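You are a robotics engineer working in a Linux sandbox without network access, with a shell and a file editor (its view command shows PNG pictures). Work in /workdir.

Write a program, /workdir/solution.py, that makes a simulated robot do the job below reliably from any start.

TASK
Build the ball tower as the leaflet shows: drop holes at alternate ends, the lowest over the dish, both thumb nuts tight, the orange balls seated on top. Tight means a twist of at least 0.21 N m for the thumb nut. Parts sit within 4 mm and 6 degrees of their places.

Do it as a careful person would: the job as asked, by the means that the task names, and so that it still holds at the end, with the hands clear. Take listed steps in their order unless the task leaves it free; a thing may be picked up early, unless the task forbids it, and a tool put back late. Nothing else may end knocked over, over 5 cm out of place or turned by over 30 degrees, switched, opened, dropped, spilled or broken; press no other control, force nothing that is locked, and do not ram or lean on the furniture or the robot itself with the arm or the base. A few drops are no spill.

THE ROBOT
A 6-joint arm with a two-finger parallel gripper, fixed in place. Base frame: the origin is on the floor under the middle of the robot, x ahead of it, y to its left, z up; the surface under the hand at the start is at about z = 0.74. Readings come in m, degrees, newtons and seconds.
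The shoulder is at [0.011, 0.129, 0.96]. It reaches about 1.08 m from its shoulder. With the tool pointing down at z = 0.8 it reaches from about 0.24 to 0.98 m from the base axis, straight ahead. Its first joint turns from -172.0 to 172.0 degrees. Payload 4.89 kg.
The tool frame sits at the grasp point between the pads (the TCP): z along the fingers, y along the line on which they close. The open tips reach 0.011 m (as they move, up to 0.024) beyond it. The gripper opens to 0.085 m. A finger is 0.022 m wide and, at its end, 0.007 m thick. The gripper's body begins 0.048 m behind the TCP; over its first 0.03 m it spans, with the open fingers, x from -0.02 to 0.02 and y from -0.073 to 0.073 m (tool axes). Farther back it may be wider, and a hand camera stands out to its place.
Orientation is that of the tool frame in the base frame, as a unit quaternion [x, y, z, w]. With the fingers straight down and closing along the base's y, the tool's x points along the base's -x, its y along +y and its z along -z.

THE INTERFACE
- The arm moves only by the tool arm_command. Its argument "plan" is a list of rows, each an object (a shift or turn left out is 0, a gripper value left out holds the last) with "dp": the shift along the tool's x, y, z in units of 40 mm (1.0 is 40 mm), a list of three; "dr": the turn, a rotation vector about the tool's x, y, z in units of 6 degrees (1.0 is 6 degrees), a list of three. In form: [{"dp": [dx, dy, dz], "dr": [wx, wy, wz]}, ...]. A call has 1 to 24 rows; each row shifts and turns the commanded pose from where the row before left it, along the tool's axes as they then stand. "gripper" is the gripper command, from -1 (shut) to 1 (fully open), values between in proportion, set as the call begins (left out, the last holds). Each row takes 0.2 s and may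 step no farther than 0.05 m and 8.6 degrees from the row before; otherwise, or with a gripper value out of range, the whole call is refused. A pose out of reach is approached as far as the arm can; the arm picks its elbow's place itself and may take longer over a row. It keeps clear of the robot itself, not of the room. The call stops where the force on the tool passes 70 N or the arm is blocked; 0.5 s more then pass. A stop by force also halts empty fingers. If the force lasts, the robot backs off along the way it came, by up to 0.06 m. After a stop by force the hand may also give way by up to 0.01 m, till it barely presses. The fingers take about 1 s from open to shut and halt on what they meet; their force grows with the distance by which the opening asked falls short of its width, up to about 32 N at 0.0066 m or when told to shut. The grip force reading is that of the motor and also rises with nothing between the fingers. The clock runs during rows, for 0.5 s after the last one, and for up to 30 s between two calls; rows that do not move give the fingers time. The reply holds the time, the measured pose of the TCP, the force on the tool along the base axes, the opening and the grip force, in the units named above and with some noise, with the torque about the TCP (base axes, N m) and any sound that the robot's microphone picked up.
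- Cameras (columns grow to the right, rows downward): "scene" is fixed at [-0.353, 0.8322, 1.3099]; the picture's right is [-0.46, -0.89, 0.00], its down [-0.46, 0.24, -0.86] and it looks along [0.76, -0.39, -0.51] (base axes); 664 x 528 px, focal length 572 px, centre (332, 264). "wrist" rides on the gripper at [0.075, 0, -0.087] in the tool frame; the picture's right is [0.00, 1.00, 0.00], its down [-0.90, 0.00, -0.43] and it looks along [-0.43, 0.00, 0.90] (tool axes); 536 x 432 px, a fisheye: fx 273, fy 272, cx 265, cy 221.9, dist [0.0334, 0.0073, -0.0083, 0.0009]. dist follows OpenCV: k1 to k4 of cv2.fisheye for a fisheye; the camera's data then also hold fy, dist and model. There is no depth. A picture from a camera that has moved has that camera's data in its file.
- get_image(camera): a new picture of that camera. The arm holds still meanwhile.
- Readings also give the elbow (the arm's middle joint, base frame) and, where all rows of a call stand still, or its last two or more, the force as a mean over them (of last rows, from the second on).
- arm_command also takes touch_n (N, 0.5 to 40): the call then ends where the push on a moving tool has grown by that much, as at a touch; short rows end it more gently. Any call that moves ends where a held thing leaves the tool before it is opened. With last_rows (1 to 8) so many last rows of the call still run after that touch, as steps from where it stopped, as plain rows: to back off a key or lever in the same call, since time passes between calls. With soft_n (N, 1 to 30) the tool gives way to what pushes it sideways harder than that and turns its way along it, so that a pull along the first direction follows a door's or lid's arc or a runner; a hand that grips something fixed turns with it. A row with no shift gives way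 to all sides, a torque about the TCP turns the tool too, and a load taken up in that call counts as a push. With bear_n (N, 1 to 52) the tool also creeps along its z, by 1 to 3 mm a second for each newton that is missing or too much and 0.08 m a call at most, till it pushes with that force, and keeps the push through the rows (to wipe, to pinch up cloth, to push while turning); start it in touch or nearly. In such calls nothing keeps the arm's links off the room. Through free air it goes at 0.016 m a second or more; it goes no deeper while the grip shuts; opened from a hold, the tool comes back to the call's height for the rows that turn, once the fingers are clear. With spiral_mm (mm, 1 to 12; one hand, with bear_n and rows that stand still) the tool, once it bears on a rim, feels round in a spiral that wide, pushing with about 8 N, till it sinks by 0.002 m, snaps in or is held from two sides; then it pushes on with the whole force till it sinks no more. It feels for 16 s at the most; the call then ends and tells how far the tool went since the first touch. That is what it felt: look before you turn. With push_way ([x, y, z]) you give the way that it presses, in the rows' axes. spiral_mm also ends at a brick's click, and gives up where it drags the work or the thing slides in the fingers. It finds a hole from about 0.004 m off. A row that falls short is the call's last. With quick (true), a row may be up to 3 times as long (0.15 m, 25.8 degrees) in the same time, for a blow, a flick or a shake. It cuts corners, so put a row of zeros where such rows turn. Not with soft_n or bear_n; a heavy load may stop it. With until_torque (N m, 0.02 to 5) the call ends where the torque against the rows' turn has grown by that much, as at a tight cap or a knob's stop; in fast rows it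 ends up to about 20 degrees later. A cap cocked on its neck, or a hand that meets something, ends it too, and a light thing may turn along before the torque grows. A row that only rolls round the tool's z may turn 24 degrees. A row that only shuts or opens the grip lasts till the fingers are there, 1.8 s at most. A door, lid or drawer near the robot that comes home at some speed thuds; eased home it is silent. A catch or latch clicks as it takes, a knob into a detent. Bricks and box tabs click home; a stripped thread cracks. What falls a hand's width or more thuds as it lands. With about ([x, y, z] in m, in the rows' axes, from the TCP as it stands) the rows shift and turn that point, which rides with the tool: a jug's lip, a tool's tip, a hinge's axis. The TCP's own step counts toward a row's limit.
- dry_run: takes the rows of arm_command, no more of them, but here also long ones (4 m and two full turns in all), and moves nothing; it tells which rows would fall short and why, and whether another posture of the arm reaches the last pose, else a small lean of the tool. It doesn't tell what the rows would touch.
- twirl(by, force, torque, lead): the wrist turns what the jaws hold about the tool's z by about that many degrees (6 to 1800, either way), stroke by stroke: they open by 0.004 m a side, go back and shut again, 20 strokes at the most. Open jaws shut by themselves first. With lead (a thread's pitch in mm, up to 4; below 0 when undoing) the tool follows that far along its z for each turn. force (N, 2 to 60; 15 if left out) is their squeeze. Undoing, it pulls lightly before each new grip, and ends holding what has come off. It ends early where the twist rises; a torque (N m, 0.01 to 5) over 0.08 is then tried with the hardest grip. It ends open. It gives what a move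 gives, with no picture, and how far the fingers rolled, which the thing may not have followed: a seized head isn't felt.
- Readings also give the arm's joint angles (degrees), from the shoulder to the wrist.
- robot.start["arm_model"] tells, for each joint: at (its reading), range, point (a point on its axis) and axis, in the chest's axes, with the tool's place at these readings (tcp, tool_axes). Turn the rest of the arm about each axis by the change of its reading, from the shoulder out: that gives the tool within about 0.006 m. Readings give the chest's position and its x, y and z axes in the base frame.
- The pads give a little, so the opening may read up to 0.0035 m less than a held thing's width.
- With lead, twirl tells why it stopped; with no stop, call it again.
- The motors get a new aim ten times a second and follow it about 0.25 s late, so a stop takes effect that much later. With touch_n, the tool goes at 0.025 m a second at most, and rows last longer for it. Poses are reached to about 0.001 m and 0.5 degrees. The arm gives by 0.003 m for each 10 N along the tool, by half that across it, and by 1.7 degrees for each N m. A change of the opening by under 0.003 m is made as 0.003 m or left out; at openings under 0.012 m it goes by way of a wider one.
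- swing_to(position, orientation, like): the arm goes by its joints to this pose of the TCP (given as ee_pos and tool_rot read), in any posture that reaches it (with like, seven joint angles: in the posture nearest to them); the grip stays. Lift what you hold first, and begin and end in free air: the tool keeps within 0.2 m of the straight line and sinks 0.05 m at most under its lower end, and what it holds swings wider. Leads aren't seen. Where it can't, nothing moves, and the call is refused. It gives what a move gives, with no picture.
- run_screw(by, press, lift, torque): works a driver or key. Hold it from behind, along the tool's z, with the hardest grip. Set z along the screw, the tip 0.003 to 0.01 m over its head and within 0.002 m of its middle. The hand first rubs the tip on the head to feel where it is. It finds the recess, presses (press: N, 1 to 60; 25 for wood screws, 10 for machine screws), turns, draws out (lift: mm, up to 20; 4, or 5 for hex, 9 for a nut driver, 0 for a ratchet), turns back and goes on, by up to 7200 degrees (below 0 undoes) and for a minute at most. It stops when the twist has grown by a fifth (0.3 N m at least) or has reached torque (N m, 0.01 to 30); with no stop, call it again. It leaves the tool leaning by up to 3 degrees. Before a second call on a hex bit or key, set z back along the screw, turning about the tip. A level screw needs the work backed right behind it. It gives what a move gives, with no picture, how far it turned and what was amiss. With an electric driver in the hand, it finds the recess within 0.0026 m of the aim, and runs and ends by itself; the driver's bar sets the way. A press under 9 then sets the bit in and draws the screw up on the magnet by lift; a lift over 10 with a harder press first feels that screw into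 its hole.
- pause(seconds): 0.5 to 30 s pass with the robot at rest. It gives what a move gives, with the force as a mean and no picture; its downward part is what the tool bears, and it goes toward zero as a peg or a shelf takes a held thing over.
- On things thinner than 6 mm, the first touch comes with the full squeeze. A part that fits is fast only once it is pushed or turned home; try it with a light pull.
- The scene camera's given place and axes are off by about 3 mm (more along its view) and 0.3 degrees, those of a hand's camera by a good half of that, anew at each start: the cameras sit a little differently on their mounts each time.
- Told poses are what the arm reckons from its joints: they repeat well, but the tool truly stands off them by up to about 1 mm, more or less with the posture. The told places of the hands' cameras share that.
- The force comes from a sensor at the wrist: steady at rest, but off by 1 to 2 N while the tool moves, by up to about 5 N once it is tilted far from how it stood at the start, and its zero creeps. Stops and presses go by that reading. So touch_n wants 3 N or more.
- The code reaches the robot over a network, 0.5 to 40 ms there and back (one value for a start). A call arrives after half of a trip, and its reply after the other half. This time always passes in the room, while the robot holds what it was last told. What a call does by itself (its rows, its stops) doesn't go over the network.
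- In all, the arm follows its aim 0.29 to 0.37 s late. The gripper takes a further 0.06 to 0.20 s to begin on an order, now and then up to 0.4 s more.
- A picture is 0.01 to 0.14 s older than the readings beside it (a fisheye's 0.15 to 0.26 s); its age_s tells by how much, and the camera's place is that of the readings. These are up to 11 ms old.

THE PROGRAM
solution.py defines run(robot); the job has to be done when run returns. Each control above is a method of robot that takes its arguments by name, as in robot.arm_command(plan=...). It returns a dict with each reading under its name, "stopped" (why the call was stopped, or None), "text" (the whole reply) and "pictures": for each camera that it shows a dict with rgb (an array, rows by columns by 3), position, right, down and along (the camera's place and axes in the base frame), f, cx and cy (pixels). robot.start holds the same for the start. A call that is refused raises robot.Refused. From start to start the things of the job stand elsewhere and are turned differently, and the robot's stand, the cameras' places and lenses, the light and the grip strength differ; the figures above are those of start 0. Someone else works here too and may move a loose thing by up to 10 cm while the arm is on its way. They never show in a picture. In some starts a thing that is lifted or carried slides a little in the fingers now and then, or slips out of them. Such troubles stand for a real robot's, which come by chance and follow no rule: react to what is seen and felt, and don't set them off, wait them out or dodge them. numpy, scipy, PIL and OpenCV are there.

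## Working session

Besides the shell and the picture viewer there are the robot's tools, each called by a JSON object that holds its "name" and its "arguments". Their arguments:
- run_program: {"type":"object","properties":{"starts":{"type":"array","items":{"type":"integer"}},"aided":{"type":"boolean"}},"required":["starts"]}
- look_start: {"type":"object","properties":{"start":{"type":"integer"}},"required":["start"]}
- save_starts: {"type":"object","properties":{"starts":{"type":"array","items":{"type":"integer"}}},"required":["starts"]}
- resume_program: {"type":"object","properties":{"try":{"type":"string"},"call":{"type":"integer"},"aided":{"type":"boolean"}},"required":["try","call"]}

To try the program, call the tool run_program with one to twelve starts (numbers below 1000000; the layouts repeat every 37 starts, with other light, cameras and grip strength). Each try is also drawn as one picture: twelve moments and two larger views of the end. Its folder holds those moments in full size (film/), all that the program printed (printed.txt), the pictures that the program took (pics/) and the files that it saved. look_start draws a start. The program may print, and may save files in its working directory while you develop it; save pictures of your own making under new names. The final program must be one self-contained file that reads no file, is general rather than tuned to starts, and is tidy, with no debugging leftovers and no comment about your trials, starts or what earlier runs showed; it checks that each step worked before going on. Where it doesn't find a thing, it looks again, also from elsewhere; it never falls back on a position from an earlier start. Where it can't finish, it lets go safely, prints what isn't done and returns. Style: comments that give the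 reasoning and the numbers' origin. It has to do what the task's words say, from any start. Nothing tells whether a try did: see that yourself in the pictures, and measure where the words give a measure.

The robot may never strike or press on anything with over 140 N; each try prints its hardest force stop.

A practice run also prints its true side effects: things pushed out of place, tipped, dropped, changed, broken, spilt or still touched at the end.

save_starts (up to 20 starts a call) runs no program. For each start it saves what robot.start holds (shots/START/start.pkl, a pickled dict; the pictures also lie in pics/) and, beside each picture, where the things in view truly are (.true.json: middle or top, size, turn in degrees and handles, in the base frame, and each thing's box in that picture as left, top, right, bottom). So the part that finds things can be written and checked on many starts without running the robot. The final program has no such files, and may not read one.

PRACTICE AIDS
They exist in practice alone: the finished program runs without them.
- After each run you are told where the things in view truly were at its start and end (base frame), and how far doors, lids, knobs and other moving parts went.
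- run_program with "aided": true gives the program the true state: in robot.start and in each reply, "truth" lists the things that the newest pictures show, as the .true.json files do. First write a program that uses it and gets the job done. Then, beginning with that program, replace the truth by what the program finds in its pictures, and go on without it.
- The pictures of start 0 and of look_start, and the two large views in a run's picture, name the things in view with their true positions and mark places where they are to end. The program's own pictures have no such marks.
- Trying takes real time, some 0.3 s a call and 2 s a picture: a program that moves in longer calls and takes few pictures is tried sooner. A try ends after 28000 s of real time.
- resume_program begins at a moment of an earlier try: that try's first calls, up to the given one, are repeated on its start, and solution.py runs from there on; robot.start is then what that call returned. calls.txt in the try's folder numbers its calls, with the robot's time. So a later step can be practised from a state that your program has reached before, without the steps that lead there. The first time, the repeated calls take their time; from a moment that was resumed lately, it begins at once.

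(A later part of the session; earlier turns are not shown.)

```bash
cd /workdir; cat src/c_vision.py
```

```text
# --------------------------------------------------------------------------------------
# Pictures, outlines of the parts, and fitting the one to the other
# --------------------------------------------------------------------------------------

def camera_axes(picture):
    return np.column_stack([picture["right"], picture["down"], picture["along"]])


class Mount:
    """How the wrist camera sits in the tool's frame: as told, and how far that is off."""

    def __init__(self, picture, tcp, frame):
        self.told_place, self.told_axes = (picture["position"] - tcp) @ frame, frame.T @ camera_axes(picture)
        self.set(np.zeros(6))

    def set(self, error):
        self.error = error
        self.place, self.axes = self.told_place + self.told_axes @ error[:3], self.told_axes @ turn(error[3:])


class View:
    """A wrist picture. The camera is placed by the TCP's reading, so that what it sees and where
    the hand goes share the same errors; only its axes are told more finely than the tool's."""

    def __init__(self, picture, tcp, gap, mount):
        self.data, self.mount = picture, mount
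        self.tcp, self.frame = tcp, camera_axes(picture) @ mount.told_axes.T
        self.image = cv2.GaussianBlur(picture["rgb"].astype(np.float32), (0, 0), 0.6)
        self.free = self.unhidden(gap)
        # The share of each pixel's surroundings that is burnt out to white.
        self.glare = cv2.blur(np.float32(self.image.min(2) > 244), (25, 25))

    @property
    def eye(self):
        return self.tcp + self.frame @ self.mount.place

    @property
    def axes(self):
        return self.frame @ self.mount.axes

    def project(self, points):
        """Pixels of points, by OpenCV's fisheye model."""
        d = self.data
        local = (points - self.eye) @ self.axes
        radius = np.hypot(local[..., 0], local[..., 1])
        angle = np.minimum(np.arctan2(radius, local[..., 2]), 1.4)
        scale = angle * np.polyval([*d["dist"][::-1], 1], angle ** 2) / np.maximum(radius, 1e-9)
        return local[..., :2] * scale[..., None] * [d["f"], d["fy"]] + [d["cx"], d["cy"]]

    def unhidden(self, gap):
        """Mask of the pixels that show the room, not the hand or the lens's dark corners."""
        mask = np.zeros(self.image.shape[:2], np.uint8)
        cv2.circle(mask, (int(self.data["cx"]), int(self.data["cy"])), int(1.08 * self.data["f"]), 1, -1)
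        mask[:3], mask[-3:], mask[:, :3], mask[:, -3:] = 0, 0, 0, 0
        tip, half = tip_reach(gap), gap / 2
        # Boxes round a finger, the links behind it, and the palm: x reach, y from and to, z from and to.
        boxes = [(0.0115, half, half + 0.009, tip - 0.04, tip), (0.009, half, half + 0.017, tip - 0.04, tip - 0.012),
                 (0.02, half - 0.002, half + 0.046, tip - 0.06, tip - 0.038),
                 (0.02, half / 2 - 0.004, 0.073, -0.07, tip - 0.056), (0.021, 0, 0.04, -0.07, -0.05)]
        for (x, y0, y1, z0, z1), sign in itertools.product(boxes, (1, -1)):
            corners = np.array(list(itertools.product((-x, x), (sign * y0, sign * y1), (z0, z1))))
            pixels = self.project(self.tcp + corners @ self.frame.T)
            cv2.fillConvexPoly(mask, cv2.convexHull(np.int32(pixels + 0.5)), 0)
        return cv2.erode(mask, np.ones((3, 3), np.uint8))

    def without(self, solid):
        """This view with something in the foreground masked out."""
        twin = copy.copy(self)
        half = solid.half + [solid.radius + 0.001, solid.radius + 0.001, 0.001]
        if solid.radius:
            rim = np.vstack([arc(z * UP, half[0], 16)[:, :3] for z in (-half[2], half[2])])
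        else:
            rim = np.array(list(itertools.product(np.linspace(-1, 1, 9), (-1, 1), (-1, 1)))) * half
        twin.free = self.free.copy()
        cv2.fillConvexPoly(twin.free, cv2.convexHull(np.int32(self.project(solid.centre + rim @ solid.frame.T) + 0.5)), 0)
        return twin

    def index(self, pixels):
        pixels = np.clip(pixels + 0.5, 0, np.array(self.free.shape[::-1]) - 1).astype(int)
        return pixels[..., 1], pixels[..., 0]

    def shows(self, pixels):
        return self.free[self.index(pixels)] > 0

    def colours(self, pixels):
        flat = np.float32(pixels).reshape(-1, pixels.shape[-2], 2)
        return cv2.remap(self.image, flat, None, cv2.INTER_LINEAR).reshape(*pixels.shape[:-1], 3)


# An outline is a table with a row for each sample: the point, the direction along the
# edge, and its style: any edge, one that is darker on its left, a dark line or a bright line.
EDGE, HOLE, PRINT, RIM = range(4)


def segment(a, b, count, style=EDGE):
    a, b = np.array(a, float), np.array(b, float)
    points = a + ((np.arange(count) + 0.5) / count)[:, None] * (b - a)
    return np.column_stack([points, np.tile(unit(b - a), (count, 1)), np.full(count, style)])


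def arc(centre, radius, count, style=EDGE, middle=0.0, span=360.0):
    angles = middle + span * ((np.arange(count) + 0.5) / count - 0.5)
    return np.column_stack([centre + radius * heading(angles), heading(angles + 90), np.full(count, style)])


def slab_outline(eye, size, thickness):
    """Top edges of a slab, and the bottom edges of those sides that the eye sees."""
    corners = np.array([(1, -1, 0), (1, 1, 0), (-1, 1, 0), (-1, -1, 0)]) / 2 * size + size[2] * UP
    rows = []
    for a, b in zip(corners, np.roll(corners, -1, 0)):
        top = segment(a, b, int(np.linalg.norm(b - a) / 0.007) + 3)
        sight = eye - top[:, :3]
        # The angle that the side fills. Under 0.009 (2.5 px) its two edges blur into one.
        width = thickness * (sight @ np.cross(top[0, 3:6], UP)) / np.sum(sight ** 2, 1)
        bottom = top[width > 0.009]
        bottom[:, 2] -= thickness
        rows += [top[(width < 0.001) | (width > 0.009)], bottom]
    return np.vstack(rows)


def tube_outline(eye, radius, height, bore, count=24, style=HOLE):
    """A tube that stands on the origin: its two sides, its rims, and the bore's mouth."""
    toward, off = bearing(eye), np.hypot(*eye[:2])
    near = np.degrees(np.arccos(min(1, radius / max(off, 1e-6))))
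    rows = []
    for z, facing in ((height, eye[2] - height), (0, -eye[2])):
        rise = facing / np.linalg.norm(eye - z * UP)
        if rise > 0.2:
            mouth = arc(z * UP, bore, count * 2 // 3, style)
            mouth[:, 3:6] *= 1 if z else -1
            rows += [arc(z * UP, radius, count), mouth]
        elif near > 30:
            rows.append(arc(z * UP, radius, count // 3, EDGE, toward, 1.5 * near))
    sides = int(height * off / np.linalg.norm(eye) / 0.003)
    if near > 30 and sides:
        rows += [segment(foot, foot + height * UP, sides) for foot in radius * heading(toward + np.array([near, -near]))]
    return np.vstack(rows)


def ball_outline(eye, radius=0.0095):
    sight = eye - radius * UP
    axis = unit(sight)
    side = unit(np.cross(axis, [0.3, 1, 0]))
    frame = np.column_stack([side, np.cross(axis, side), axis])
    sine = radius / np.linalg.norm(sight)
    rows = arc(radius * sine * UP, radius * np.sqrt(1 - sine ** 2), 24)
    return np.column_stack([rows[:, :3] @ frame.T + radius * UP, rows[:, 3:6] @ frame.T, rows[:, 6]])


def ramp_outline(eye):
    top = BOXES["ramp"][2]
    rows = [slab_outline(eye, BOXES["ramp"], top)]
    rows += [arc([x, 0, top], 0.0044, 12, HOLE) for x in (-ROD_X, ROD_X)]
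    # The channel: square at its shallow end, round about the drop hole.
    rows += [segment([-0.0845, 0.0105, top], [-0.0845, -0.0105, top], 6), arc([DROP_X, 0, top], 0.0105, 12, HOLE, 0, 170)]
    rows += [segment([-0.06, y, top], [DROP_X, y, top], 14) for y in (-0.0105, 0.0105)]
    return np.vstack(rows)


def bar_outline(eye):
    top = BOXES["bar"][2]
    holes = [(-ROD_X, 0.0043), (ROD_X, 0.0043), (FUNNEL_X, 0.014), (SEATS_X[0], 0.006), (SEATS_X[1], 0.006)]
    return np.vstack([slab_outline(eye, BOXES["bar"], BAR_PLATE)]
                     + [arc([x, 0, top], radius, int(8 + 1200 * radius), HOLE) for x, radius in holes])


def base_outline(eye):
    top = BOXES["base"][2]
    return np.vstack([slab_outline(eye, BOXES["base"], top), arc([DROP_X, 0, top], 0.0264, 40, PRINT)])


def leaflet_outline(eye):
    """The leaflet's edges; its foot lies along x and it leans back toward y."""
    width, length, foot = BOXES["leaflet"]
    right, up = np.array([width / 2, 0, 0]), length * turn([LEAFLET_SLOPE, 0, 0])[:, 1]
    corners = np.array([-right, right, right + up, -right + up]) + foot * UP
    return np.vstack([segment(a, b, 25) for a, b in zip(corners, np.roll(corners, -1, 0))])


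def nut_outline(eye):
    """Only the upper face: the lower edge is rounded and stands on a collar."""
    top = ROUND["nut"][1] * UP
    return np.vstack([arc(top, 0.0136, 32), arc(top, 0.0044, 20, HOLE)])


def rim_outline(eye, kind):
    """The white rim, 2.4 mm thick, of dish or funnel. From afar it is one line."""
    radius, height = ROUND[kind]
    if np.linalg.norm(eye) > 0.2:
        return arc(height * UP, radius - 0.0012, 40, RIM)
    return np.vstack([arc(height * UP, radius, 32), arc(height * UP, radius - 0.0024, 32)])


OUTLINES = {
    "base": base_outline,
    "ramp": ramp_outline,
    "bar": bar_outline,
    "board": lambda eye: slab_outline(eye, BOXES["board"], BOXES["board"][2]),
    "leaflet": leaflet_outline,
    "spacer": lambda eye: tube_outline(eye, 0.0088, 0.024, 0.0044),
    "nut": nut_outline,
    "dish": lambda eye: rim_outline(eye, "dish"),
    "funnel": lambda eye: np.vstack([rim_outline(eye, "funnel"), arc(0.009 * UP, 0.0105, 16, HOLE)]),
    "ball": ball_outline,
}


class Part:
    """A thing of the kit. Its origin is the middle of its underside; long parts lie along their x."""

    def __init__(self, kind, origin, frame=np.eye(3), name=None):
        self.kind, self.name = kind, name or kind
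        self.origin, self.frame = np.array(origin, float), frame
        self.match = 0.0

    def at(self, *local):
        return self.origin + np.array(local).squeeze() @ self.frame.T

    def moved(self, change, pivot=None):
        """A copy, shifted by change[:3] and turned by change[3:] (base axes) about a point."""
        pivot = self.centre if pivot is None else pivot
        spin = turn(change[3:])
        return self.carried(pivot + change[:3] - spin @ pivot, spin)

    def carried(self, point, frame):
        """Where a part that is given in the tool's frame is, with the tool at this pose."""
        twin = copy.copy(self)
        twin.origin, twin.frame = point + frame @ self.origin, frame @ self.frame
        return twin

    def in_tool(self, point, frame):
        return self.carried(-point @ frame, frame.T)

    @property
    def yaw(self):
        return bearing(self.frame[:, 0])

    @property
    def height(self):
        return (BOXES.get(self.kind) or ROUND[self.kind])[-1]

    @property
    def centre(self):
        return self.at(0, 0, self.height / 2)

    @property
    def lying(self):
        return self.frame[2, 2] < 0.7

    def outline(self, eye):
        return OUTLINES[self.kind](eye)

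    def solid(self):
        if self.kind == "leaflet":
            # The face, and the stand behind it as a thick slab.
            frame, half = self.frame @ turn([LEAFLET_SLOPE, 0, 0]), np.array([*BOXES["leaflet"][:2], 0.15]) / 2
            return Solid(self.at(0, 0, self.height) + frame @ (half * [0, 1, -1]), frame, half)
        if self.kind in ROUND:
            return Solid(self.centre, self.frame, [0, 0, self.height / 2], ROUND[self.kind][0])
        return Solid(self.centre, self.frame, np.array(BOXES[self.kind]) / 2)


class Tower(Part):
    """The base with its two rods, and the parts built onto it so far, in its own frame."""

    def __init__(self, base):
        super().__init__("base", base.origin, base.frame)
        self.built, self.rods_only = [], False

    @property
    def stack(self):
        return max([self.height] + [part.origin[2] + part.height for part in self.built
                                    if part.kind in ("spacer", "ramp", "bar")])

    def outline(self, eye):
        """The rods' upper ends, and the base's board and top level as far as the stack leaves them in sight."""
        top, rows = ROD_TOP - TABLE, []
        for foot in np.array([[-ROD_X, 0, 0], [ROD_X, 0, 0]]):
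            rows.append(arc(foot + top * UP, ROD_RADIUS - 0.001, 16))       # inside the tip's chamfer
            for side in foot + ROD_RADIUS * heading(bearing(eye - foot) + np.array([88, -88])):
                rows.append(segment(side + (top - 0.002) * UP, side + (top - 0.06) * UP, 12))
        rows = np.vstack(rows + [base_outline(eye)] * (not self.rods_only))
        sights = rows[:, None, :3] + np.linspace(0, 1, 60)[:, None] * (eye - rows[:, None, :3])
        hidden = np.any(np.all(np.abs(sights) < [0.122, 0.019, self.stack], -1), 1)
        rows = rows[~hidden | (self.stack <= self.height)]
        for level in [part for part in self.built if part.kind in BOXES and not self.rods_only][-1:]:
            own = level.outline((eye - level.origin) @ level.frame)
            own = np.column_stack([level.at(own[:, :3]), own[:, 3:6] @ level.frame.T, own[:, 6]])
            rows = np.vstack([rows, own[np.hypot(np.abs(own[:, 0]) - ROD_X, own[:, 1]) > 0.014]])
        return rows

    def solids(self):
        half = (ROD_TOP - TABLE) / 2
        rods = [Solid(self.at(x, 0, half), self.frame, [0, 0, half], ROD_RADIUS) for x in (-ROD_X, ROD_X)]
        others = [part.carried(self.origin, self.frame).solid() for part in self.built
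                  if part.kind in ("dish", "nut", "funnel", "ball")]
        return rods + others + [self.solid(), self.stack_solid()]

    def stack_solid(self):
        return Solid(self.at(0, 0, self.stack / 2), self.frame, [0.12, 0.018, self.stack / 2])


def find_edges(part, view, reach):
    """Looks for the part's outline within reach pixels of where it should be.

    Gives, for the samples in view: their places on the part, the edge's normal in the
    picture, the pixel where the edge was found, its distance in pixels, and its clarity (0 to 1).
    """
    rows = part.outline((view.eye - part.origin) @ part.frame)
    pixels = view.project(part.at(rows[:, :3]))
    along = unit(view.project(part.at(rows[:, :3] + 1e-4 * rows[:, 3:6])) - pixels)
    normal = along[:, ::-1] * [-1, 1]
    seen = view.shows(pixels + 2 * normal) & view.shows(pixels - 2 * normal)
    seen &= np.minimum(*(view.image[view.index(pixels + side * normal)].min(1) for side in (-2, 2))) < 246
    rows, pixels, normal = rows[seen], pixels[seen], normal[seen]
    if not len(rows):
        return np.zeros((0, 3)), normal, pixels, np.zeros(0), np.zeros(0)
    steps = np.arange(-np.ceil(2 * reach) - 5, np.ceil(2 * reach) + 6) / 2
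    probes = pixels[:, None] + steps[None, :, None] * normal[:, None]
    profile = view.colours(probes)
    slope = profile[:, 5:-3] - profile[:, 3:-5]
    dip = (profile[:, 8:] + profile[:, :-8]).mean(2) / 2 - profile[:, 4:-4].mean(2)
    strength = np.choose(np.int32(rows[:, 6:]), [np.sqrt(np.mean(slope ** 2, 2)), slope.mean(2), dip, -dip])
    strength = np.maximum(strength, 0) * view.shows(probes[:, 4:-4])
    steps = steps[4:-4]
    peak = (strength[:, 1:-1] >= strength[:, :-2]) & (strength[:, 1:-1] >= strength[:, 2:])
    best = 1 + np.argmax(peak * np.sqrt(strength[:, 1:-1]) * np.exp(-(steps[1:-1] / reach) ** 2), 1)
    index = np.arange(len(rows))
    before, top, after = (strength[index, best + k] for k in (-1, 0, 1))
    offset = steps[best] + np.clip(0.25 * (before - after) / np.minimum(before - 2 * top + after, -1e-6), -0.25, 0.25)
    # Grain alone gives slopes of about 2 grey levels a pixel, a plain edge 8 and more.
    clarity = np.clip((top - 2) / 6, 0, 1) * peak[index, best - 1]
    return rows[:, :3], normal, pixels + offset[:, None] * normal, offset, clarity


def misses(part, view, edges):
    places, normal, found = edges[:3]
    return np.sum((view.project(part.at(places).reshape(-1, 3)) - found) * normal, 1)


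def edge_weights(edges, reach):
    offset, clarity = edges[3:]
    return np.sqrt(clarity / (1 + (offset / (0.35 * reach)) ** 2))


def match(part, views):
    """The share of the outline that has a clear edge within about a pixel."""
    edges = [find_edges(part, view, 1.5) for view in views]
    hits = np.concatenate([e[4] * np.exp(-(e[3] / 0.9) ** 2) for e in edges])
    return hits.sum() / (len(hits) + 4)


# Ways in which a part may differ from a guess: one row for each, scaled by how much is likely.
ON_TABLE = np.diag([0.02, 0.02, 0, 0, 0, 10.0])[[0, 1, 5]]


def fit(part, views, freedom=ON_TABLE, reaches=(6, 4, 2.5, 1.5, 1.5), pivot=None):
    """Moves a copy of the part till its outline lies on the edges in the pictures."""
    amount = np.zeros(len(freedom))
    for reach in reaches:
        trials = [part.moved((amount + 1e-3 * nudge) @ freedom, pivot) for nudge in np.eye(len(freedom) + 1, len(freedom), -1)]
        rows = []
        for view in views:
            edges = find_edges(trials[0], view, reach)
            rows.append(np.column_stack([misses(trial, view, edges) for trial in trials]) * edge_weights(edges, reach)[:, None])
        rows = np.vstack(rows)
        slopes = (rows[:, 1:] - rows[:, :1]) / 1e-3
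        amount -= np.linalg.solve(slopes.T @ slopes + np.eye(len(amount)), slopes.T @ rows[:, 0] + amount)
    result = part.moved(amount @ freedom, pivot)
    result.match = match(result, views)
    return result


def calibrate(sightings, mount):
    """Fits the camera's mount together with the parts; sightings pairs each part with its views.

    The part is first fitted in each view alone, so that the right edges are taken however far
    the views disagree.
    """
    parts, edges = [part for part, _ in sightings], []
    for part, seen_in in sightings:
        alone = [(fit(part, [view]), view) for view in seen_in]
        edges.append([(view, find_edges(own, view, 1.5)) for own, view in alone if own.match > 0.65])
    spread = np.array([0.002] * 3 + [0.2] * 3)  # how far the told mount is said to be off

    def residuals(i, part):
        return np.concatenate([[]] + [edge_weights(e, 1.5) * misses(part, view, e) for view, e in edges[i]])

    def with_mount(change):
        mount.set(mount.error + change * spread)
        return [residuals(i, part) for i, part in enumerate(parts)]

    for tolerance in (100, 2, 1, 0.7):
        now = with_mount(np.zeros(6))
        nudged = [with_mount(1e-2 * step) for step in np.diff(np.eye(7, 6, -1), axis=0)]
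        with_mount(-1e-2 * np.eye(6)[5])
        # Samples along one edge err alike, so they count for less against what was told.
        normal, right = 9 * np.eye(6 + 3 * len(parts)), np.zeros(6 + 3 * len(parts))
        right[:6] = 9 * mount.error / spread
        for i, part in enumerate(parts):
            slopes = np.column_stack([row[i] - now[i] for row in nudged]
                                     + [residuals(i, part.moved(1e-2 * way)) - now[i] for way in ON_TABLE]) / 1e-2
            weighted = slopes.T / (1 + (now[i] / tolerance) ** 2)
            index = np.r_[:6, 6 + 3 * i:9 + 3 * i]
            normal[np.ix_(index, index)] += weighted @ slopes
            right[index] += weighted @ now[i]
        change = -np.linalg.solve(normal, right)
        parts = [part.moved(change[6 + 3 * i:9 + 3 * i] @ ON_TABLE) for i, part in enumerate(parts)]
        with_mount(change[:6])
    return parts
```

```bash
cd /workdir; cat src/d_find.py src/e_bench.py
```

```text
# --------------------------------------------------------------------------------------
# Finding things in a set of pictures
# --------------------------------------------------------------------------------------

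class TopView:
    """Pictures blended into a map of a level plane: its colours, and its edges' directions."""

    def __init__(self, views, height, cell=0.0015):
        self.height, self.cell = height, cell
        # Each picture serves for a square about the place that it is aimed at.
        aims = np.array([view.eye + (view.eye[2] - height) * view.axes[:, 2] * [0.7, 0.7, 0] for view in views])
        spans = np.array([[min(0.36, 1.5 * (view.eye[2] - height))] for view in views])
        self.corner = np.min(aims - spans, 0)[:2]
        size = self.index(np.max(aims + spans, 0)) + 2
        self.colour, self.edges = np.zeros((*size, 3), np.float32), np.zeros(size, np.complex64)
        self.weight = np.full(size, 1e-9, np.float32)
        for view, first, last in zip(views, self.index(aims - spans), self.index(aims + spans)):
            window = np.s_[first[0]:last[0], first[1]:last[1]]
            points = self.place(np.moveaxis(np.mgrid[window], 0, -1))
            pixels = view.project(points)
            colour = view.colours(pixels)
            # Steep sights count most: they show the least of the things' sides.
            slant = np.sum((points - view.eye)[..., :2] ** 2, -1) / (view.eye[2] - height) ** 2
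            weight = cv2.blur(cv2.erode(np.float32(view.shows(pixels)), np.ones((13, 13))), (9, 9))
            weight *= np.exp(-slant / 0.15 - 4 * view.glare[view.index(pixels)])
            level = np.log(cv2.GaussianBlur(colour, (0, 0), 0.7) + 20)
            # Squaring the gradient makes an edge the same whichever side is the brighter.
            square = np.mean((np.gradient(level, axis=0) + 1j * np.gradient(level, axis=1)) ** 2, 2)
            steep = np.sqrt(np.abs(square)) + 1e-9
            self.edges[window] += weight * square / steep ** 2 * np.clip((steep - 0.012) / 0.035, 0, 1)
            self.colour[window] += weight[..., None] * colour
            self.weight[window] += weight
        self.edges /= self.weight
        self.colour /= self.weight[..., None]

    def index(self, points):
        return np.int32((points[..., :2] - self.corner) / self.cell + 0.5)

    def place(self, index):
        return np.insert(self.corner + index * self.cell, 2, self.height, axis=-1)

    def search(self, pieces, yaws, count):
        """The best places (point, yaw, score) for a shape whose pieces all have to lie on edges."""
        reach = max(np.hypot(rows[:, 0], rows[:, 1]).max() for rows in pieces)
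        shrink = 3 if reach > 0.05 else 1
        field = ndimage.gaussian_filter(self.edges, 0.6 * shrink)[::shrink, ::shrink]
        (height, width), cell = field.shape, self.cell * shrink
        margin = int(reach / cell) + 2
        real, imaginary = np.pad(field.real, margin), np.pad(field.imag, margin)
        best, best_yaw = np.zeros(field.shape, np.float32), np.zeros(field.shape)
        for yaw in yaws:
            score, spin = 1.0, turn([0, 0, yaw]).T
            for rows in pieces:
                total = np.zeros(field.shape, np.float32)
                for (i, j, _), (x, y, _) in zip(np.int32(rows[:, :3] @ spin / cell + margin + 0.5), rows[:, 3:6] @ spin):
                    window = np.s_[i:i + height, j:j + width]
                    total += cv2.addWeighted(real[window], y * y - x * x, imaginary[window], -2 * x * y, 0)
                score = score * np.maximum(total / len(rows), 0.02)
            best_yaw[score > best] = yaw
            best = np.maximum(best, score)
        best **= 1 / len(pieces)
        peaks = np.argwhere((best == ndimage.maximum_filter(best, 9)) & (best > 0.1))
        peaks = peaks[np.argsort(-best[tuple(peaks.T)])[:count]]
        return [(self.place(peak * shrink), best_yaw[tuple(peak)], best[tuple(peak)]) for peak in peaks]

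    def table_colour(self):
        """Most of what is plain and right under the camera is table."""
        return np.median(self.colour[(self.weight > 0.3 * self.weight.max()) & (np.abs(self.edges) < 0.05)], 0)


def box_pieces(size):
    x, y = size[0] / 2, size[1] / 2
    return [segment([-x, y, 0], [x, y, 0], 14), segment([-x, -y, 0], [x, -y, 0], 14),
            np.vstack([segment([end, -y, 0], [end, y, 0], 4) for end in (-x, x)])]


def ring_pieces(radius):
    return [arc(0 * UP, radius, 8, EDGE, middle, 120) for middle in (0, 120, 240)]


def steepest(views, point, count=3):
    """The views that show a point best: from nearly above, and without glare."""
    showing = [view for view in views if view.shows(view.project(point))]
    return sorted(showing, key=lambda view: 0.3 * view.glare[view.index(view.project(point))] - unit(view.eye - point)[2])[:count]


def tint(part, places, views, white):
    """Hue (degrees), saturation and brightness, against the table's, of places on a part."""
    colours = []
    for view in views:
        pixels = view.project(part.at(places))
        colours += list(view.colours(pixels[None])[0][view.shows(pixels)])
    colour = np.median(colours or [white], 0) / white
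    return cv2.cvtColor(np.float32(colour)[None, None], cv2.COLOR_RGB2HSV)[0, 0]


def spot(x, z, radius):
    return arc([x, 0, z], radius, 12)[:, :3]


def fit_streak(part, views):
    """Fits a lying spacer. It mirrors the grey table, so it shows only by the gleam along its back."""
    groups = [segment([x, 0, 0], [x + 0.008, 0, 0], 4) for x in (-0.012, -0.004, 0.004)]
    groups += [segment([-0.012, y, 0], [0.012, y, 0], 4) for y in (-0.009, 0.009)]
    groups += [segment([x, -0.003, 0], [x, 0.003, 0], 4) for x in (-0.015, 0.015)]
    groups += [arc(0 * UP, 0.023, 4, EDGE, middle, 60) for middle in range(0, 360, 60)]
    places = np.vstack(groups)
    centre, yaw = part.centre, bearing(part.frame[:, 2])
    for step, turn_step in ((0.002, 6), (0.0007, 2)):
        poses = np.array(list(itertools.product(range(-3, 4), repeat=3))) * [step, step, turn_step] + [*centre[:2], yaw]
        points = (np.insert(poses[:, :2], 2, centre[2] + 0.007, axis=1)[:, None]
                  + places[:, :1] * heading(poses[:, 2:]) + places[:, 1:2] * heading(poses[:, 2:] + 90))
        # In the blue channel the wooden tray, too, is darker than the gleam.
        level = np.log(np.stack([view.colours(view.project(points))[..., 2] for view in views]) + 10)
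        level = level.reshape(len(views), len(poses), -1, 4).mean(-1)
        contrast = level[..., :3].min(-1) - level[..., 3:].max(-1)
        best = np.argmax((contrast + 2 * (level[..., :3].mean(-1) - level[..., 3:7].mean(-1))).mean(0))
        centre[:2], yaw = poses[best, :2], poses[best, 2]
    result = lying_spacer(centre, yaw)
    result.match = np.mean(np.clip(contrast[:, best] / 0.25, -1, 1))
    return result


def lying_spacer(point, yaw):
    radius, length = ROUND["spacer"]
    return Part("spacer", [*point[:2], TABLE + radius] - length / 2 * heading(yaw), turn([0, 0, yaw]) @ turn([0, 90, 0]))


def refit(part, views):
    """The part as these views show it, if it lies within a few pixels of where it was thought to."""
    if part.lying:
        return fit_streak(part, views)
    return fit(part, views, reaches=(16, 12, 8, 6, 4, 2.5) if part.kind == "leaflet" else (8, 5, 3, 2, 1.5, 1.5))


def looks_right(part, views, white):
    """Whether the colours, too, are those of this kind. Names a ramp after its hue."""
    if part.kind == "ramp":
        hue, saturation, _ = tint(part, spot(0.093, part.height, 0.006), views, white)
        part.name = min(RAMPS, key=lambda name: abs(wrap(hue - RAMPS[name])))
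        return saturation > 0.12
    if part.kind == "ball":
        hue, saturation, _ = tint(part, spot(0, part.height / 2, 0.004), views, white)
        return 10 < hue < 42 and saturation > 0.15 + tint(part, spot(0, 0, 0.016), views, white)[1]
    if part.kind == "leaflet":
        face = spot(0, 0, 0.1) @ turn([LEAFLET_SLOPE, 0, 0]).T + 0.12 * turn([LEAFLET_SLOPE, 0, 0])[:, 1]
        return part.match > 0.7 and tint(part, face, views, white)[2] > 1
    if part.lying:
        return tint(part, segment(0 * UP, part.height * UP, 12)[:, :3], views, white)[1] < 0.25
    if part.kind in ("spacer", "nut"):
        bore, face = (tint(part, spot(0, part.height, radius), views, white) for radius in (0.001, 0.0068))
        return bore[2] < 0.75 * face[2] and (part.kind == "nut" or face[1] < 0.25)
    if part.kind in ("dish", "funnel"):
        return tint(part, spot(0, part.height, 0.02), views, white)[1] < 0.25
    # Pale wood burns out to white in strong light, so it goes by its outline alone.
    return part.match > 0.55


def guesses(kind, low, high, count):
    """Rough poses for a kind, from the top views at the low things' level and at the high ones'."""
    def on_table(point, yaw):
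        return Part(kind, [*point[:2], TABLE], turn([0, 0, yaw]))

    if kind == "leaflet":
        foot = [segment([x, 0, 0], [x + 0.14, 0, 0], 8) for x in (-0.21, -0.07, 0.07)]
        return [[on_table(point, yaw + 180 * (heading(yaw + 90) @ point < 0))]
                for point, yaw, _ in low.search(foot, np.arange(0, 180, 2), 16)]
    if kind == "lying spacer":
        return [[lying_spacer(point, yaw)] for point, yaw, _ in low.search(box_pieces((0.023, 0.009)), np.arange(0, 180, 15), 120)]
    top = high if (BOXES.get(kind) or ROUND[kind])[-1] > 0.02 else low
    if kind in BOXES:
        return [[on_table(point, yaw), on_table(point, yaw + 180)]
                for point, yaw, _ in top.search(box_pieces(BOXES[kind]), np.arange(0, 180, 3), count + 6)]
    pieces = ring_pieces(ROUND[kind][0]) + (ring_pieces(0.0044) if kind in ("spacer", "nut") else [])
    return [[on_table(point, 0)] for point, _, _ in top.search(pieces, [0], 2 * count + 14)]


def find(wanted, views, known, agreeing=3):
    """Finds up to so many things of each kind, apart from the known ones, best first.

    A find has to match in that many views at once, which rules out the leaflet's drawings.
    """
    low, high = TopView(views, TABLE + 0.012), TopView(views, TABLE + 0.025)
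    white, found = low.table_colour(), []

    def taken(part):
        """Only the parts' tray has things on it."""
        return any(other.solid().distance(part.centre) < 0.004 for other in known + found if other.kind != "board")

    def set_down(part):
        for board in known + found:
            if board.kind == "board" and part.kind in ROUND and not part.lying:
                if board.solid().distance(part.origin + 0.001 * UP) < 0:
                    # A ball lies in one of the tray's holes.
                    part.origin[2] = TABLE + board.height - 0.0022 * (part.kind == "ball")
        return part

    for kind in sorted(wanted, key=["leaflet", "base", "board", "ramp", "bar", "funnel", "dish", "nut", "ball", "spacer"].index):
        missing = wanted[kind]
        for shape in [kind] + ["lying spacer"] * (kind == "spacer"):
            fitted = []
            for options in guesses(shape, low, high, missing) if missing else []:
                seen_in = steepest(views, options[0].centre, 6 if kind == "leaflet" else agreeing)
                if seen_in and not taken(options[0]):
                    part = max((refit(set_down(option), seen_in) for option in options), key=lambda p: p.match)
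                    if part.match > 0.45 and looks_right(part, seen_in, white):
                        fitted.append(part)
            for part in sorted(fitted, key=lambda p: -p.match):
                if missing and not taken(part):
                    found.append(part)
                    missing -= 1
    return found


# --------------------------------------------------------------------------------------
# What lies where, and how the hand can get at it
# --------------------------------------------------------------------------------------

class Bench:
    """The base with what is built on it, the loose things, and a map of the other clutter."""

    def __init__(self, kin):
        self.kin, self.base, self.things = kin, None, []
        self.map = self.room_map = self.table_spots = None
        self.failed_grips = []

    def note_clutter(self, views):
        """Whatever is not plain grey table and not a known thing counts as clutter."""
        self.map = top = TopView(views, TABLE + 0.008, 0.002)
        _, saturation, value = cv2.split(cv2.cvtColor(top.colour / top.table_colour(), cv2.COLOR_RGB2HSV))
        blocked = ndimage.binary_opening((np.abs(top.edges) > 0.7) | (saturation > 0.14) | (value > 1.5) | (value < 0.3))
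        cells = np.argwhere(blocked)
        for part in [self.base] + self.things:
            blocked[tuple(cells[part.solid().distance(top.place(cells)) < 0.014].T)] = False
        self.room_map = ndimage.distance_transform_edt(np.pad(~blocked[1:-1, 1:-1], 1)) * top.cell
        # Between the places where the kit lies there is sure to be table.
        ends = [part.at(x * (part.kind in BOXES), 0, 0) for part in [self.base] + self.things for x in (-0.09, 0.09)]
        inside = np.zeros(blocked.shape, np.uint8)
        cv2.fillConvexPoly(inside, cv2.convexHull(top.index(np.array(ends))[:, ::-1].copy()), 1)
        self.table_spots = top.place(7 * np.argwhere(inside[::7, ::7])) * [1, 1, 0] + TABLE * UP

    def room(self, points):
        """Distance over the table from these points to the nearest clutter."""
        index = np.clip(self.map.index(points), 0, np.array(self.room_map.shape) - 1)
        return self.room_map[index[..., 0], index[..., 1]]

    def solids(self, but=None):
        return [part.solid() for part in self.things if part is not but] + (self.base.solids() if self.base else [])

    def margin(self, points, solids):
        """Distance over the table from these points to anything at all."""
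        low = points * [1, 1, 0] + (TABLE + 0.005) * UP
        return np.minimum.reduce([self.room(points)] + [solid.distance(low) for solid in solids])

    def free_spots(self, part):
        """Copies of a part that stand on bare table, the roomiest and handiest first, no two alike."""
        long = part.kind in BOXES
        yaws = np.arange(0, 180, 15) if long else np.zeros(1)
        along = np.linspace(-0.11, 0.11, 9)[:, None, None] * heading(yaws) * long
        margins = self.margin(self.table_spots[:, None, None] + along, self.solids(but=part)).min(1)
        margins -= 0.018 if long else ROUND[part.kind][0]
        radii = np.hypot(*(self.table_spots - self.kin.origin).T[:2])
        by_tower = np.maximum(0, 0.25 - np.linalg.norm(self.table_spots - self.base.origin, axis=1))
        costs = (np.abs(radii - 0.6) + by_tower)[:, None] / 0.1 + np.maximum(0, 0.03 - margins) / 0.008
        costs[margins < 0.008] = np.inf
        while np.isfinite(costs.min()):
            i, j = np.unravel_index(np.argmin(costs), costs.shape)
            near = np.linalg.norm(self.table_spots - self.table_spots[i], axis=1) < 0.04
            costs[np.ix_(near, np.abs(wrap(2 * (yaws - yaws[j]))) < 50)] = np.inf
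            yield [Part(part.kind, self.table_spots[i], turn([0, 0, yaws[j] + flip]), part.name) for flip in (0, 180)[:1 + long]]

    def trouble(self, points, frames, gap, rise, solids):
        """For each hand pose, how tight it is to come down to it by rise: 0 is roomy, inf impossible."""
        balls = hand_balls(gap)
        cost = np.zeros(len(points))
        for height in np.linspace(0, rise, 4):
            alive = np.flatnonzero(np.isfinite(cost))
            q = self.kin.joints(points[alive] + height * UP, frames[alive])
            reached = ~np.isnan(q[:, 0])
            cost[alive[~reached]] = np.inf
            alive, q = alive[reached], q[reached]
            hand, arm = clearance(self.kin, q, balls, solids)
            tight = 4 * np.maximum(0, 1 - hand / 0.008) ** 2 + 4 * np.maximum(0, 1 - arm / 0.025) ** 2
            # Stay off the last joint's stops and the stretched elbow, to leave room for corrections.
            tight += np.abs(q[:, 5]) / 400 + np.maximum(0, np.abs(q[:, 5]) - 150) / 15 + np.maximum(0, 22 - q[:, 2]) / 7
            cost[alive] = np.where((hand > 0.001) & (arm > 0.003), np.maximum(cost[alive], tight), np.inf)
        # The clutter is up to about 30 mm high.
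        centres = points[:, None] + np.einsum("nij,mj->nmi", frames, balls[:, :3])
        gaps = np.maximum(self.room(centres), centres[..., 2] - TABLE - 0.03) - balls[:, 3]
        return cost + np.clip(1 - gaps.min(1) / 0.008, 0, 2)

    def best_pose(self, held, targets, gap, rise, but=None):
        """The target that is the least trouble to put the held part at, and that trouble."""
        costs = self.trouble(*hand_poses(held, targets), gap, rise, self.solids(but))
        return targets[np.argmin(costs)], costs.min()


class Grip:
    """A way to hold a part: the hand's pose, its opening on the way down, and the width held."""

    def __init__(self, part, spot, frame, width, bite, opening, cost=0.0):
        self.part, self.frame, self.width, self.opening, self.cost = part, frame, width, opening, cost
        # The finger tips' lowest corner, open or shut, stays bite above what the part stands on.
        corners = np.array([(x, y * (gap / 2 + 0.007), tip_reach(gap))
                            for x in (-0.011, 0.011) for y in (-1, 1) for gap in (width, opening)])
        self.point = spot - (tip_reach(width) - 0.005) * frame[:, 2]
        self.point[2] = (TABLE if part.lying else part.origin[2]) + bite - np.min(corners @ frame[2])
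        self.held = part.in_tool(self.point, frame)
        self.spot = (spot - part.origin) @ part.frame

    def is_like(self, other):
        return np.hypot(*(self.point - other.point)[:2]) < 0.012 and abs(self.frame[:, 1] @ other.frame[:, 1]) > 0.85


# How far above a part's underside the finger tips stay. On a spacer that clears the tray's
# pegs; on nut, funnel and ball it clears the top bar once they are seated.
BITE = {"spacer": 0.012, "nut": 0.004, "dish": 0.003, "funnel": 0.013, "ball": 0.0045, "ramp": 0.002, "bar": 0.012,
        "base": 0.004}


def firm_grips(part):
    """Grips with the pads flat on the part's sides, so that it stays just as it lay."""
    if part.lying:
        return []
    leans = [0] if part.kind == "nut" else [0, 6, -6, 12, -12, 18, -18, 24, -24, 32, -32, 40, -40, 48, -48]
    if part.kind in ROUND:
        width = 2 * ROUND[part.kind][0]
        ways = [(azimuth, 0.0) for azimuth in range(0, 360, 15)]
    else:
        # Long parts are carried by their middle. The base is only dragged, so an end will do.
        offsets = (0, 0.11, -0.11) if part.kind == "base" else (-0.02, -0.035, -0.05, 0, 0.02, 0.035)
        width = BOXES[part.kind][1]
        ways = [(part.yaw + flip, offset) for flip in (0, 180) for offset in offsets]
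    return [Grip(part, part.origin + offset * heading(azimuth), hand_frame(azimuth, lean), width, BITE[part.kind],
                 min(width + play, OPEN), abs(lean) / 12 + min(abs(offset) / 0.03, 2) + (play < 0.01))
            for azimuth, offset in ways for lean in leans for play in (0.016, 0.007)]


def loose_grips(part):
    """Grips that are only good for moving a part to where a firm one can be had."""
    if part.lying:
        # Leaning by about half a right angle toward the end that is to be the top, the hand
        # stands the spacer up by leaning as far the other way.
        ends = [lying_spacer(part.centre, bearing(part.frame[:, 2]) + flip) for flip in (0, 180)]
        return [Grip(end, end.centre + 0.002 * end.frame[:, 2], hand_frame(bearing(np.sign(lean) * end.frame[:, 2]), lean),
                     0.018, 0.0015, 0.034, abs(abs(lean + 7) - 45) / 10)
                for end in ends for lean in (-65, -58, -52, -45, -38, 25, 32, 38, 45, 52)]
    if part.kind in ROUND:
        width = 2 * ROUND[part.kind][0]
        return [Grip(part, part.origin, hand_frame(azimuth, lean), width, BITE[part.kind], width + 0.014, abs(lean) / 12)
                for azimuth in range(0, 360, 15) for lean in range(-48, 49, 8)]
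    width, grips = BOXES[part.kind][1], []
    for flip, lean, side, x in itertools.product((0, 180), range(-45, 46, 15), range(-36, 37, 4), (0, 0.03, -0.03, 0.06, -0.06, 0.09, -0.09)):
        frame, cost = hand_frame(part.yaw + flip, lean, side), abs(lean) / 20 + abs(side) / 6 + abs(x) / 0.04
        grip = Grip(part, part.at(x, 0, 0), frame, width, BITE[part.kind] * (side == 0) + 0.0015 * (side != 0), width + 0.01, cost)
        # Tipped sideways, the upper finger has to come down beside the part, too.
        upper_tip = grip.point[2] + tip_reach(width) * frame[2, 2] + abs(frame[2, 1]) * width / 2 - 0.006 * abs(frame[2, 0])
        if upper_tip < part.origin[2] + part.height - 0.005:
            grips.append(grip)
        elif part.kind == "ramp" and 0 <= x <= 0.06 and abs(lean) <= 15:
            # Else it goes into the channel, and the two take the wall on the hand's side.
            wall = -np.sign(frame[:, 2] @ part.frame[:, 1]) * 0.0138
            grips.append(Grip(part, part.at(x, wall, 0), frame, 0.0065, 0.0015, 0.017, cost + 1))
    return grips


def hand_poses(held, targets):
    """Where the hand has to be for the held part to be at each target."""
    frames = np.array([target.frame @ held.frame.T for target in targets])
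    return np.array([target.origin for target in targets]) - frames @ held.origin, frames


def hand_pose(held, target):
    return [table[0] for table in hand_poses(held, [target])]


def turned_ways(target):
    """A round part is as well placed however it is turned about its axis."""
    if target.kind not in ROUND:
        return [target]
    return [Part(target.kind, target.origin, turn([0, 0, yaw]), target.name) for yaw in range(0, 360, 15)]


def choose_grip(bench, part, grips, place_cost):
    """The least troublesome grip, counting what place_cost makes of it; None if none will do."""
    costs = np.array([grip.cost + 3.0 * sum(grip.is_like(other) for other in bench.failed_grips) for grip in grips])
    for opening in {grip.opening for grip in grips}:
        some = [i for i, grip in enumerate(grips) if grip.opening == opening]
        costs[some] += bench.trouble(np.array([grips[i].point for i in some]), np.array([grips[i].frame for i in some]),
                                     opening, HOVER, bench.solids(but=part))
    best, least = None, np.inf
    for i in np.argsort(costs)[:120]:
        if costs[i] < least:
            total = costs[i] + place_cost(grips[i].held, grips[i].opening)
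            if total < least:
                best, least = grips[i], total
    return best
```

```bash
cd /workdir; cat src/f_work.py
```

```text
# --------------------------------------------------------------------------------------
# Looking, travelling, picking up and putting down
# --------------------------------------------------------------------------------------

class Worker:
    """The arm, its camera and what is known of the bench."""

    def __init__(self, robot):
        self.robot, self.arm = robot, Arm(robot)
        self.kin, self.bench = self.arm.kin, Bench(self.arm.kin)
        self.mount = Mount(robot.start["pictures"]["wrist"], self.arm.p, self.arm.frame)
        self.held = self.grip = None        # the part in the fingers, in the tool's frame, and how

    def look(self):
        picture = self.robot.get_image(camera="wrist")["pictures"]["wrist"]
        return View(picture, self.arm.p, self.arm.gap, self.mount)

    def bulk(self, gap):
        """Balls that cover the hand and what it holds."""
        balls = list(hand_balls(gap))
        if self.held and self.held.kind in ROUND:
            radius, height = ROUND[self.held.kind]
            balls.append([*self.held.centre, np.hypot(radius, height / 2)])
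        elif self.held:
            balls += [[*self.held.at(x, 0, self.held.height / 2), 0.021] for x in np.linspace(-0.108, 0.108, 11)]
        return np.array(balls)

    def check_hold(self):
        """The pads give by up to 3.5 mm; fingers that are closer than that hold nothing."""
        if self.held and self.arm.gap < self.grip.width - 0.0045:
            name, self.held = self.held.name, None
            raise Mishap("the %s is not in the fingers" % name)

    def move(self, point, frame=None, **options):
        """In a straight line. False if it ended at a touch."""
        arrived = self.arm.line(point, frame, **options)
        if self.held and not arrived:
            self.arm.wait(2)
        self.check_hold()
        return arrived

    def travel(self, point, frame, gap=None, still=3):
        """To a pose by a clear way. False if there is none."""
        arm, goal = self.arm, self.kin.joints(point, frame)[0]
        if np.isnan(goal[0]):
            return False
        stops = route(self.kin, arm.q, goal, self.bulk(max(gap or 0, arm.gap)), self.bench.solids())
        if stops is None:
            return False
        for q in stops:
            if q is goal or np.abs(q - goal).max() > 1 and np.abs(q - arm.q).max() > 1:
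                if not arm.through(joint_line(arm.q, q), still=still * (q is goal), gap=gap):
                    why = arm.stopped
                    arm.wait(2)
                    self.check_hold()
                    raise Mishap("the arm was " + why)
        self.check_hold()
        return True

    def go(self, point, frame, **options):
        if not self.travel(point, frame, **options):
            raise Mishap("there is no clear way to %s" % np.round(point, 2))

    def view_from(self, point, azimuth):
        """A list with the picture from this place, or an empty one if the hand cannot get there."""
        if not self.travel(point, hand_frame(azimuth), gap=None if self.held else OPEN):
            return []
        view = self.look()
        return [view.without(self.held.carried(view.tcp, view.frame).solid()) if self.held else view]

    def sweep(self, rings):
        """Pictures from above, on arcs round the robot that face where the scene camera is aimed."""
        scene = self.robot.start["pictures"]["scene"]
        middle = self.kin.polar(scene["position"] + scene["along"] * (0.85 - scene["position"][2]) / scene["along"][2])[1]
        return [view for radius, azimuths in rings for azimuth in middle + np.array(azimuths)
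                for view in self.view_from(self.kin.at(radius, azimuth, TRAVEL), azimuth + 180)]

    def views_of_base(self):
        base = self.bench.base
        azimuths = sorted(base.yaw + np.arange(4) * 90, key=lambda a: wrap(a - 180 - self.kin.polar(base.origin)[1]))
        return [view for azimuth in azimuths
                for view in self.view_from(base.origin + 0.285 * UP - 0.02 * heading(azimuth), azimuth)]

    def views_round(self, point):
        """Three pictures of the table about a point."""
        radius, azimuth = self.kin.polar(point)
        radius = np.clip(radius, 0.42, 0.8)
        places = [(radius, azimuth - 4 / radius), (radius - 0.1, azimuth), (radius, azimuth + 4 / radius)]
        return [view for place in places for view in self.view_from(self.kin.at(*place, TRAVEL), place[1] + 180)]

    def survey(self):
        """Finds the kit, and on the way how the camera really sits on the hand."""
        bench = self.bench
        self.move([*self.arm.p[:2], TRAVEL])
        views = []
        for rings in SWEEPS:
            views += self.sweep(rings)
            # Till the mount is known, two views do not agree, so each thing is fitted in one.
            large = find({"leaflet": 2, "base": 1, "board": 1, "ramp": 4, "bar": 1}, views, [], agreeing=1)
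            if any(part.kind == "base" for part in large):
                break
        else:
            raise Failed("the tower's base is nowhere to be seen")
        bench.base = Tower(next(part for part in large if part.kind == "base"))
        bench.things = [part for part in large if part.kind != "base"]
        rolled = self.views_of_base()
        calibrate([(part, steepest(views, part.centre, 4) + steepest(rolled, part.centre, 4))
                   for part in large if part.kind != "leaflet"], self.mount)
        views += rolled
        bench.base = fit(bench.base, steepest(views, bench.base.centre, 4))
        bench.things = find({**KIT, "base": 0, "leaflet": 2, "board": 1}, views, [bench.base])
        bench.note_clutter(views)

    def find_base(self):
        """Looks for the base where it was, else about that place, else all over the bench. Gives the pictures."""
        bench = self.bench
        views = self.views_of_base()
        for look_further in (lambda: [], lambda: self.views_round(bench.base.origin), lambda: self.sweep(SWEEPS[0])):
            views += look_further()
            for guess in [bench.base] + (find({"base": 1}, views, []) if views else []):
                tower = copy.copy(bench.base)
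                tower.origin, tower.frame = guess.origin, guess.frame
                seen_in = steepest(views, tower.centre, 4)
                tower = fit(tower, seen_in) if seen_in else None
                if tower and tower.match > 0.5:
                    bench.base = tower
                    return views
        raise Failed("the tower's base is nowhere to be seen")

    def review(self, views):
        """Forgets the parts that these pictures show to be gone, and looks for all that are missing."""
        bench = self.bench
        views = [view.without(bench.base.stack_solid()) for view in views]
        for part in list(bench.things):
            seen_in = [view for view in steepest(views, part.centre) if unit(view.eye - part.centre)[2] > 0.85]
            if part.kind in KIT and len(seen_in) == 3 and refit(part, seen_in).match < 0.35:
                say(self, 'gone', part.name, refit(part, seen_in).match)
                bench.things.remove(part)
        known = [part.kind for part in bench.things + bench.base.built + [bench.base]]
        missing = {kind: count - known.count(kind) for kind, count in KIT.items() if count > known.count(kind)}
        if views and missing:
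            bench.things += find(missing, views, bench.things + [bench.base])
            say(self, 'missing', missing, 'found', [(p.name, p.centre, round(p.match, 2)) for p in bench.things[len(known) - len(bench.base.built) - 1:]])

    def loose(self, name):
        """The loose parts of this name; if none is known, the bench is searched."""
        for rings in [None] + SWEEPS:
            if rings:
                self.review(self.sweep(rings))
            parts = [part for part in self.bench.things if part.name == name]
            if parts:
                return parts
        raise Failed("no %s is to be seen" % name)

    def fit_held(self, view):
        """Measures how the part sits in the fingers now: it may have slid, or swung about the pads."""
        rest = self.held.carried(view.tcp, view.frame)
        pads = view.tcp + 0.015 * view.frame[:, 2]
        scales = np.diag([0.005, 0.001, 0.0015, 1.0, 3.0, 0.5])
        freedom = np.hstack([scales[:, :3] @ view.frame.T, scales[:, 3:] @ view.frame.T])
        best = fit(rest, [view], freedom, pivot=pads)
        if best.match < 0.6:
            for sink, swing in itertools.product((0, 0.004, 0.008), (0, 6, -6, 13, -13)):
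                other = fit(rest.moved(np.append(-sink * UP, swing * view.frame[:, 1]), pads), [view], freedom, pivot=pads)
                best = other if other.match > best.match + 0.08 else best
        d = best.in_tool(view.tcp, view.frame)
        say(self, 'held', best.match, (d.centre - self.held.centre) * 1000, turn_between(self.held.frame, d.frame) @ self.held.frame.T, end=' ')
        self.held = best.in_tool(view.tcp, view.frame)
        return best

    def take(self, part, grip):
        """Picks a part up and lifts it clear of the table."""
        arm = self.arm
        self.go(grip.point + HOVER * UP, grip.frame, gap=grip.opening)
        seen = refit(grip.part, [self.look()])
        self.bench.things.remove(part)
        say(self, 'take', part.name, 'L' * int(part.lying), np.degrees(np.arcsin(grip.frame[2, :2])).round(), seen.match, (seen.centre - part.centre)[:2] * 1000, end=' ')
        if seen.match < 0.4:
            raise Mishap("the %s is not where it was" % part.name)
        point, frame = hand_pose(grip.held, seen)
        if not self.move(point, frame, step=0.005, touch_n=7) and arm.p[2] > point[2] + 0.002:
            self.bench.failed_grips.append(grip)
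            raise Mishap("the fingers came down on something beside the %s" % part.name)
        # Asked for 7 mm less than the width, the fingers press with their full force.
        arm.wait(4, gap=max(0, grip.width - 0.007))
        self.grip, self.held = grip, seen.in_tool(arm.p, arm.frame)
        self.held.origin[1] -= self.held.at(grip.spot)[1]
        say(self, 'gap', arm.gap * 1000, arm.reply['grasp_force'], end=' ')
        self.move(point + HOVER * UP, step=0.012, still=3)
        self.fit_held(self.look())

    def let_go(self, rise):
        self.held = None
        self.arm.wait(4, gap=self.grip.opening)
        self.move(self.arm.p + rise * UP, step=0.015, still=3)

    def put_down(self, spots):
        """Stands the held part on the table, at one of these spots."""
        arm, bench = self.arm, self.bench
        spot, _ = bench.best_pose(self.held, spots, self.grip.opening, HOVER)
        point, frame = hand_pose(self.held, spot)
        self.go(point + HOVER * UP, frame)
        self.move(point - 0.006 * UP, frame, step=0.004, touch_n=4)
        if arm.p[2] > point[2] + 0.007:
            bench.table_spots = bench.table_spots[np.linalg.norm(bench.table_spots - spot.origin, axis=1) > 0.06]
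            raise Mishap("something is in the way of putting the %s down" % spot.name)
        say(self, 'put', (arm.p[2] - point[2]) * 1000)
        self.let_go(HOVER)
        bench.things.append(spot)

    def bring_near(self, parts, grip_for):
        """Moves one of these parts to a spot where grip_for finds a grip for it."""
        bench = self.bench
        for part in parts:
            usable = (spot for twins in itertools.islice(bench.free_spots(part), 25) for spot in twins if grip_for(spot))
            spots = [way for spot in itertools.islice(usable, 3 if part.kind in ROUND else 8) for way in turned_ways(spot)]
            grip = spots and choose_grip(bench, part, loose_grips(part),
                                         lambda held, gap: bench.best_pose(held, spots, gap, HOVER, but=part)[1])
            if grip:
                self.take(part, grip)
                self.put_down(spots)
                return
        raise Failed("the %s lies where the hand cannot get at it" % parts[0].name)
```

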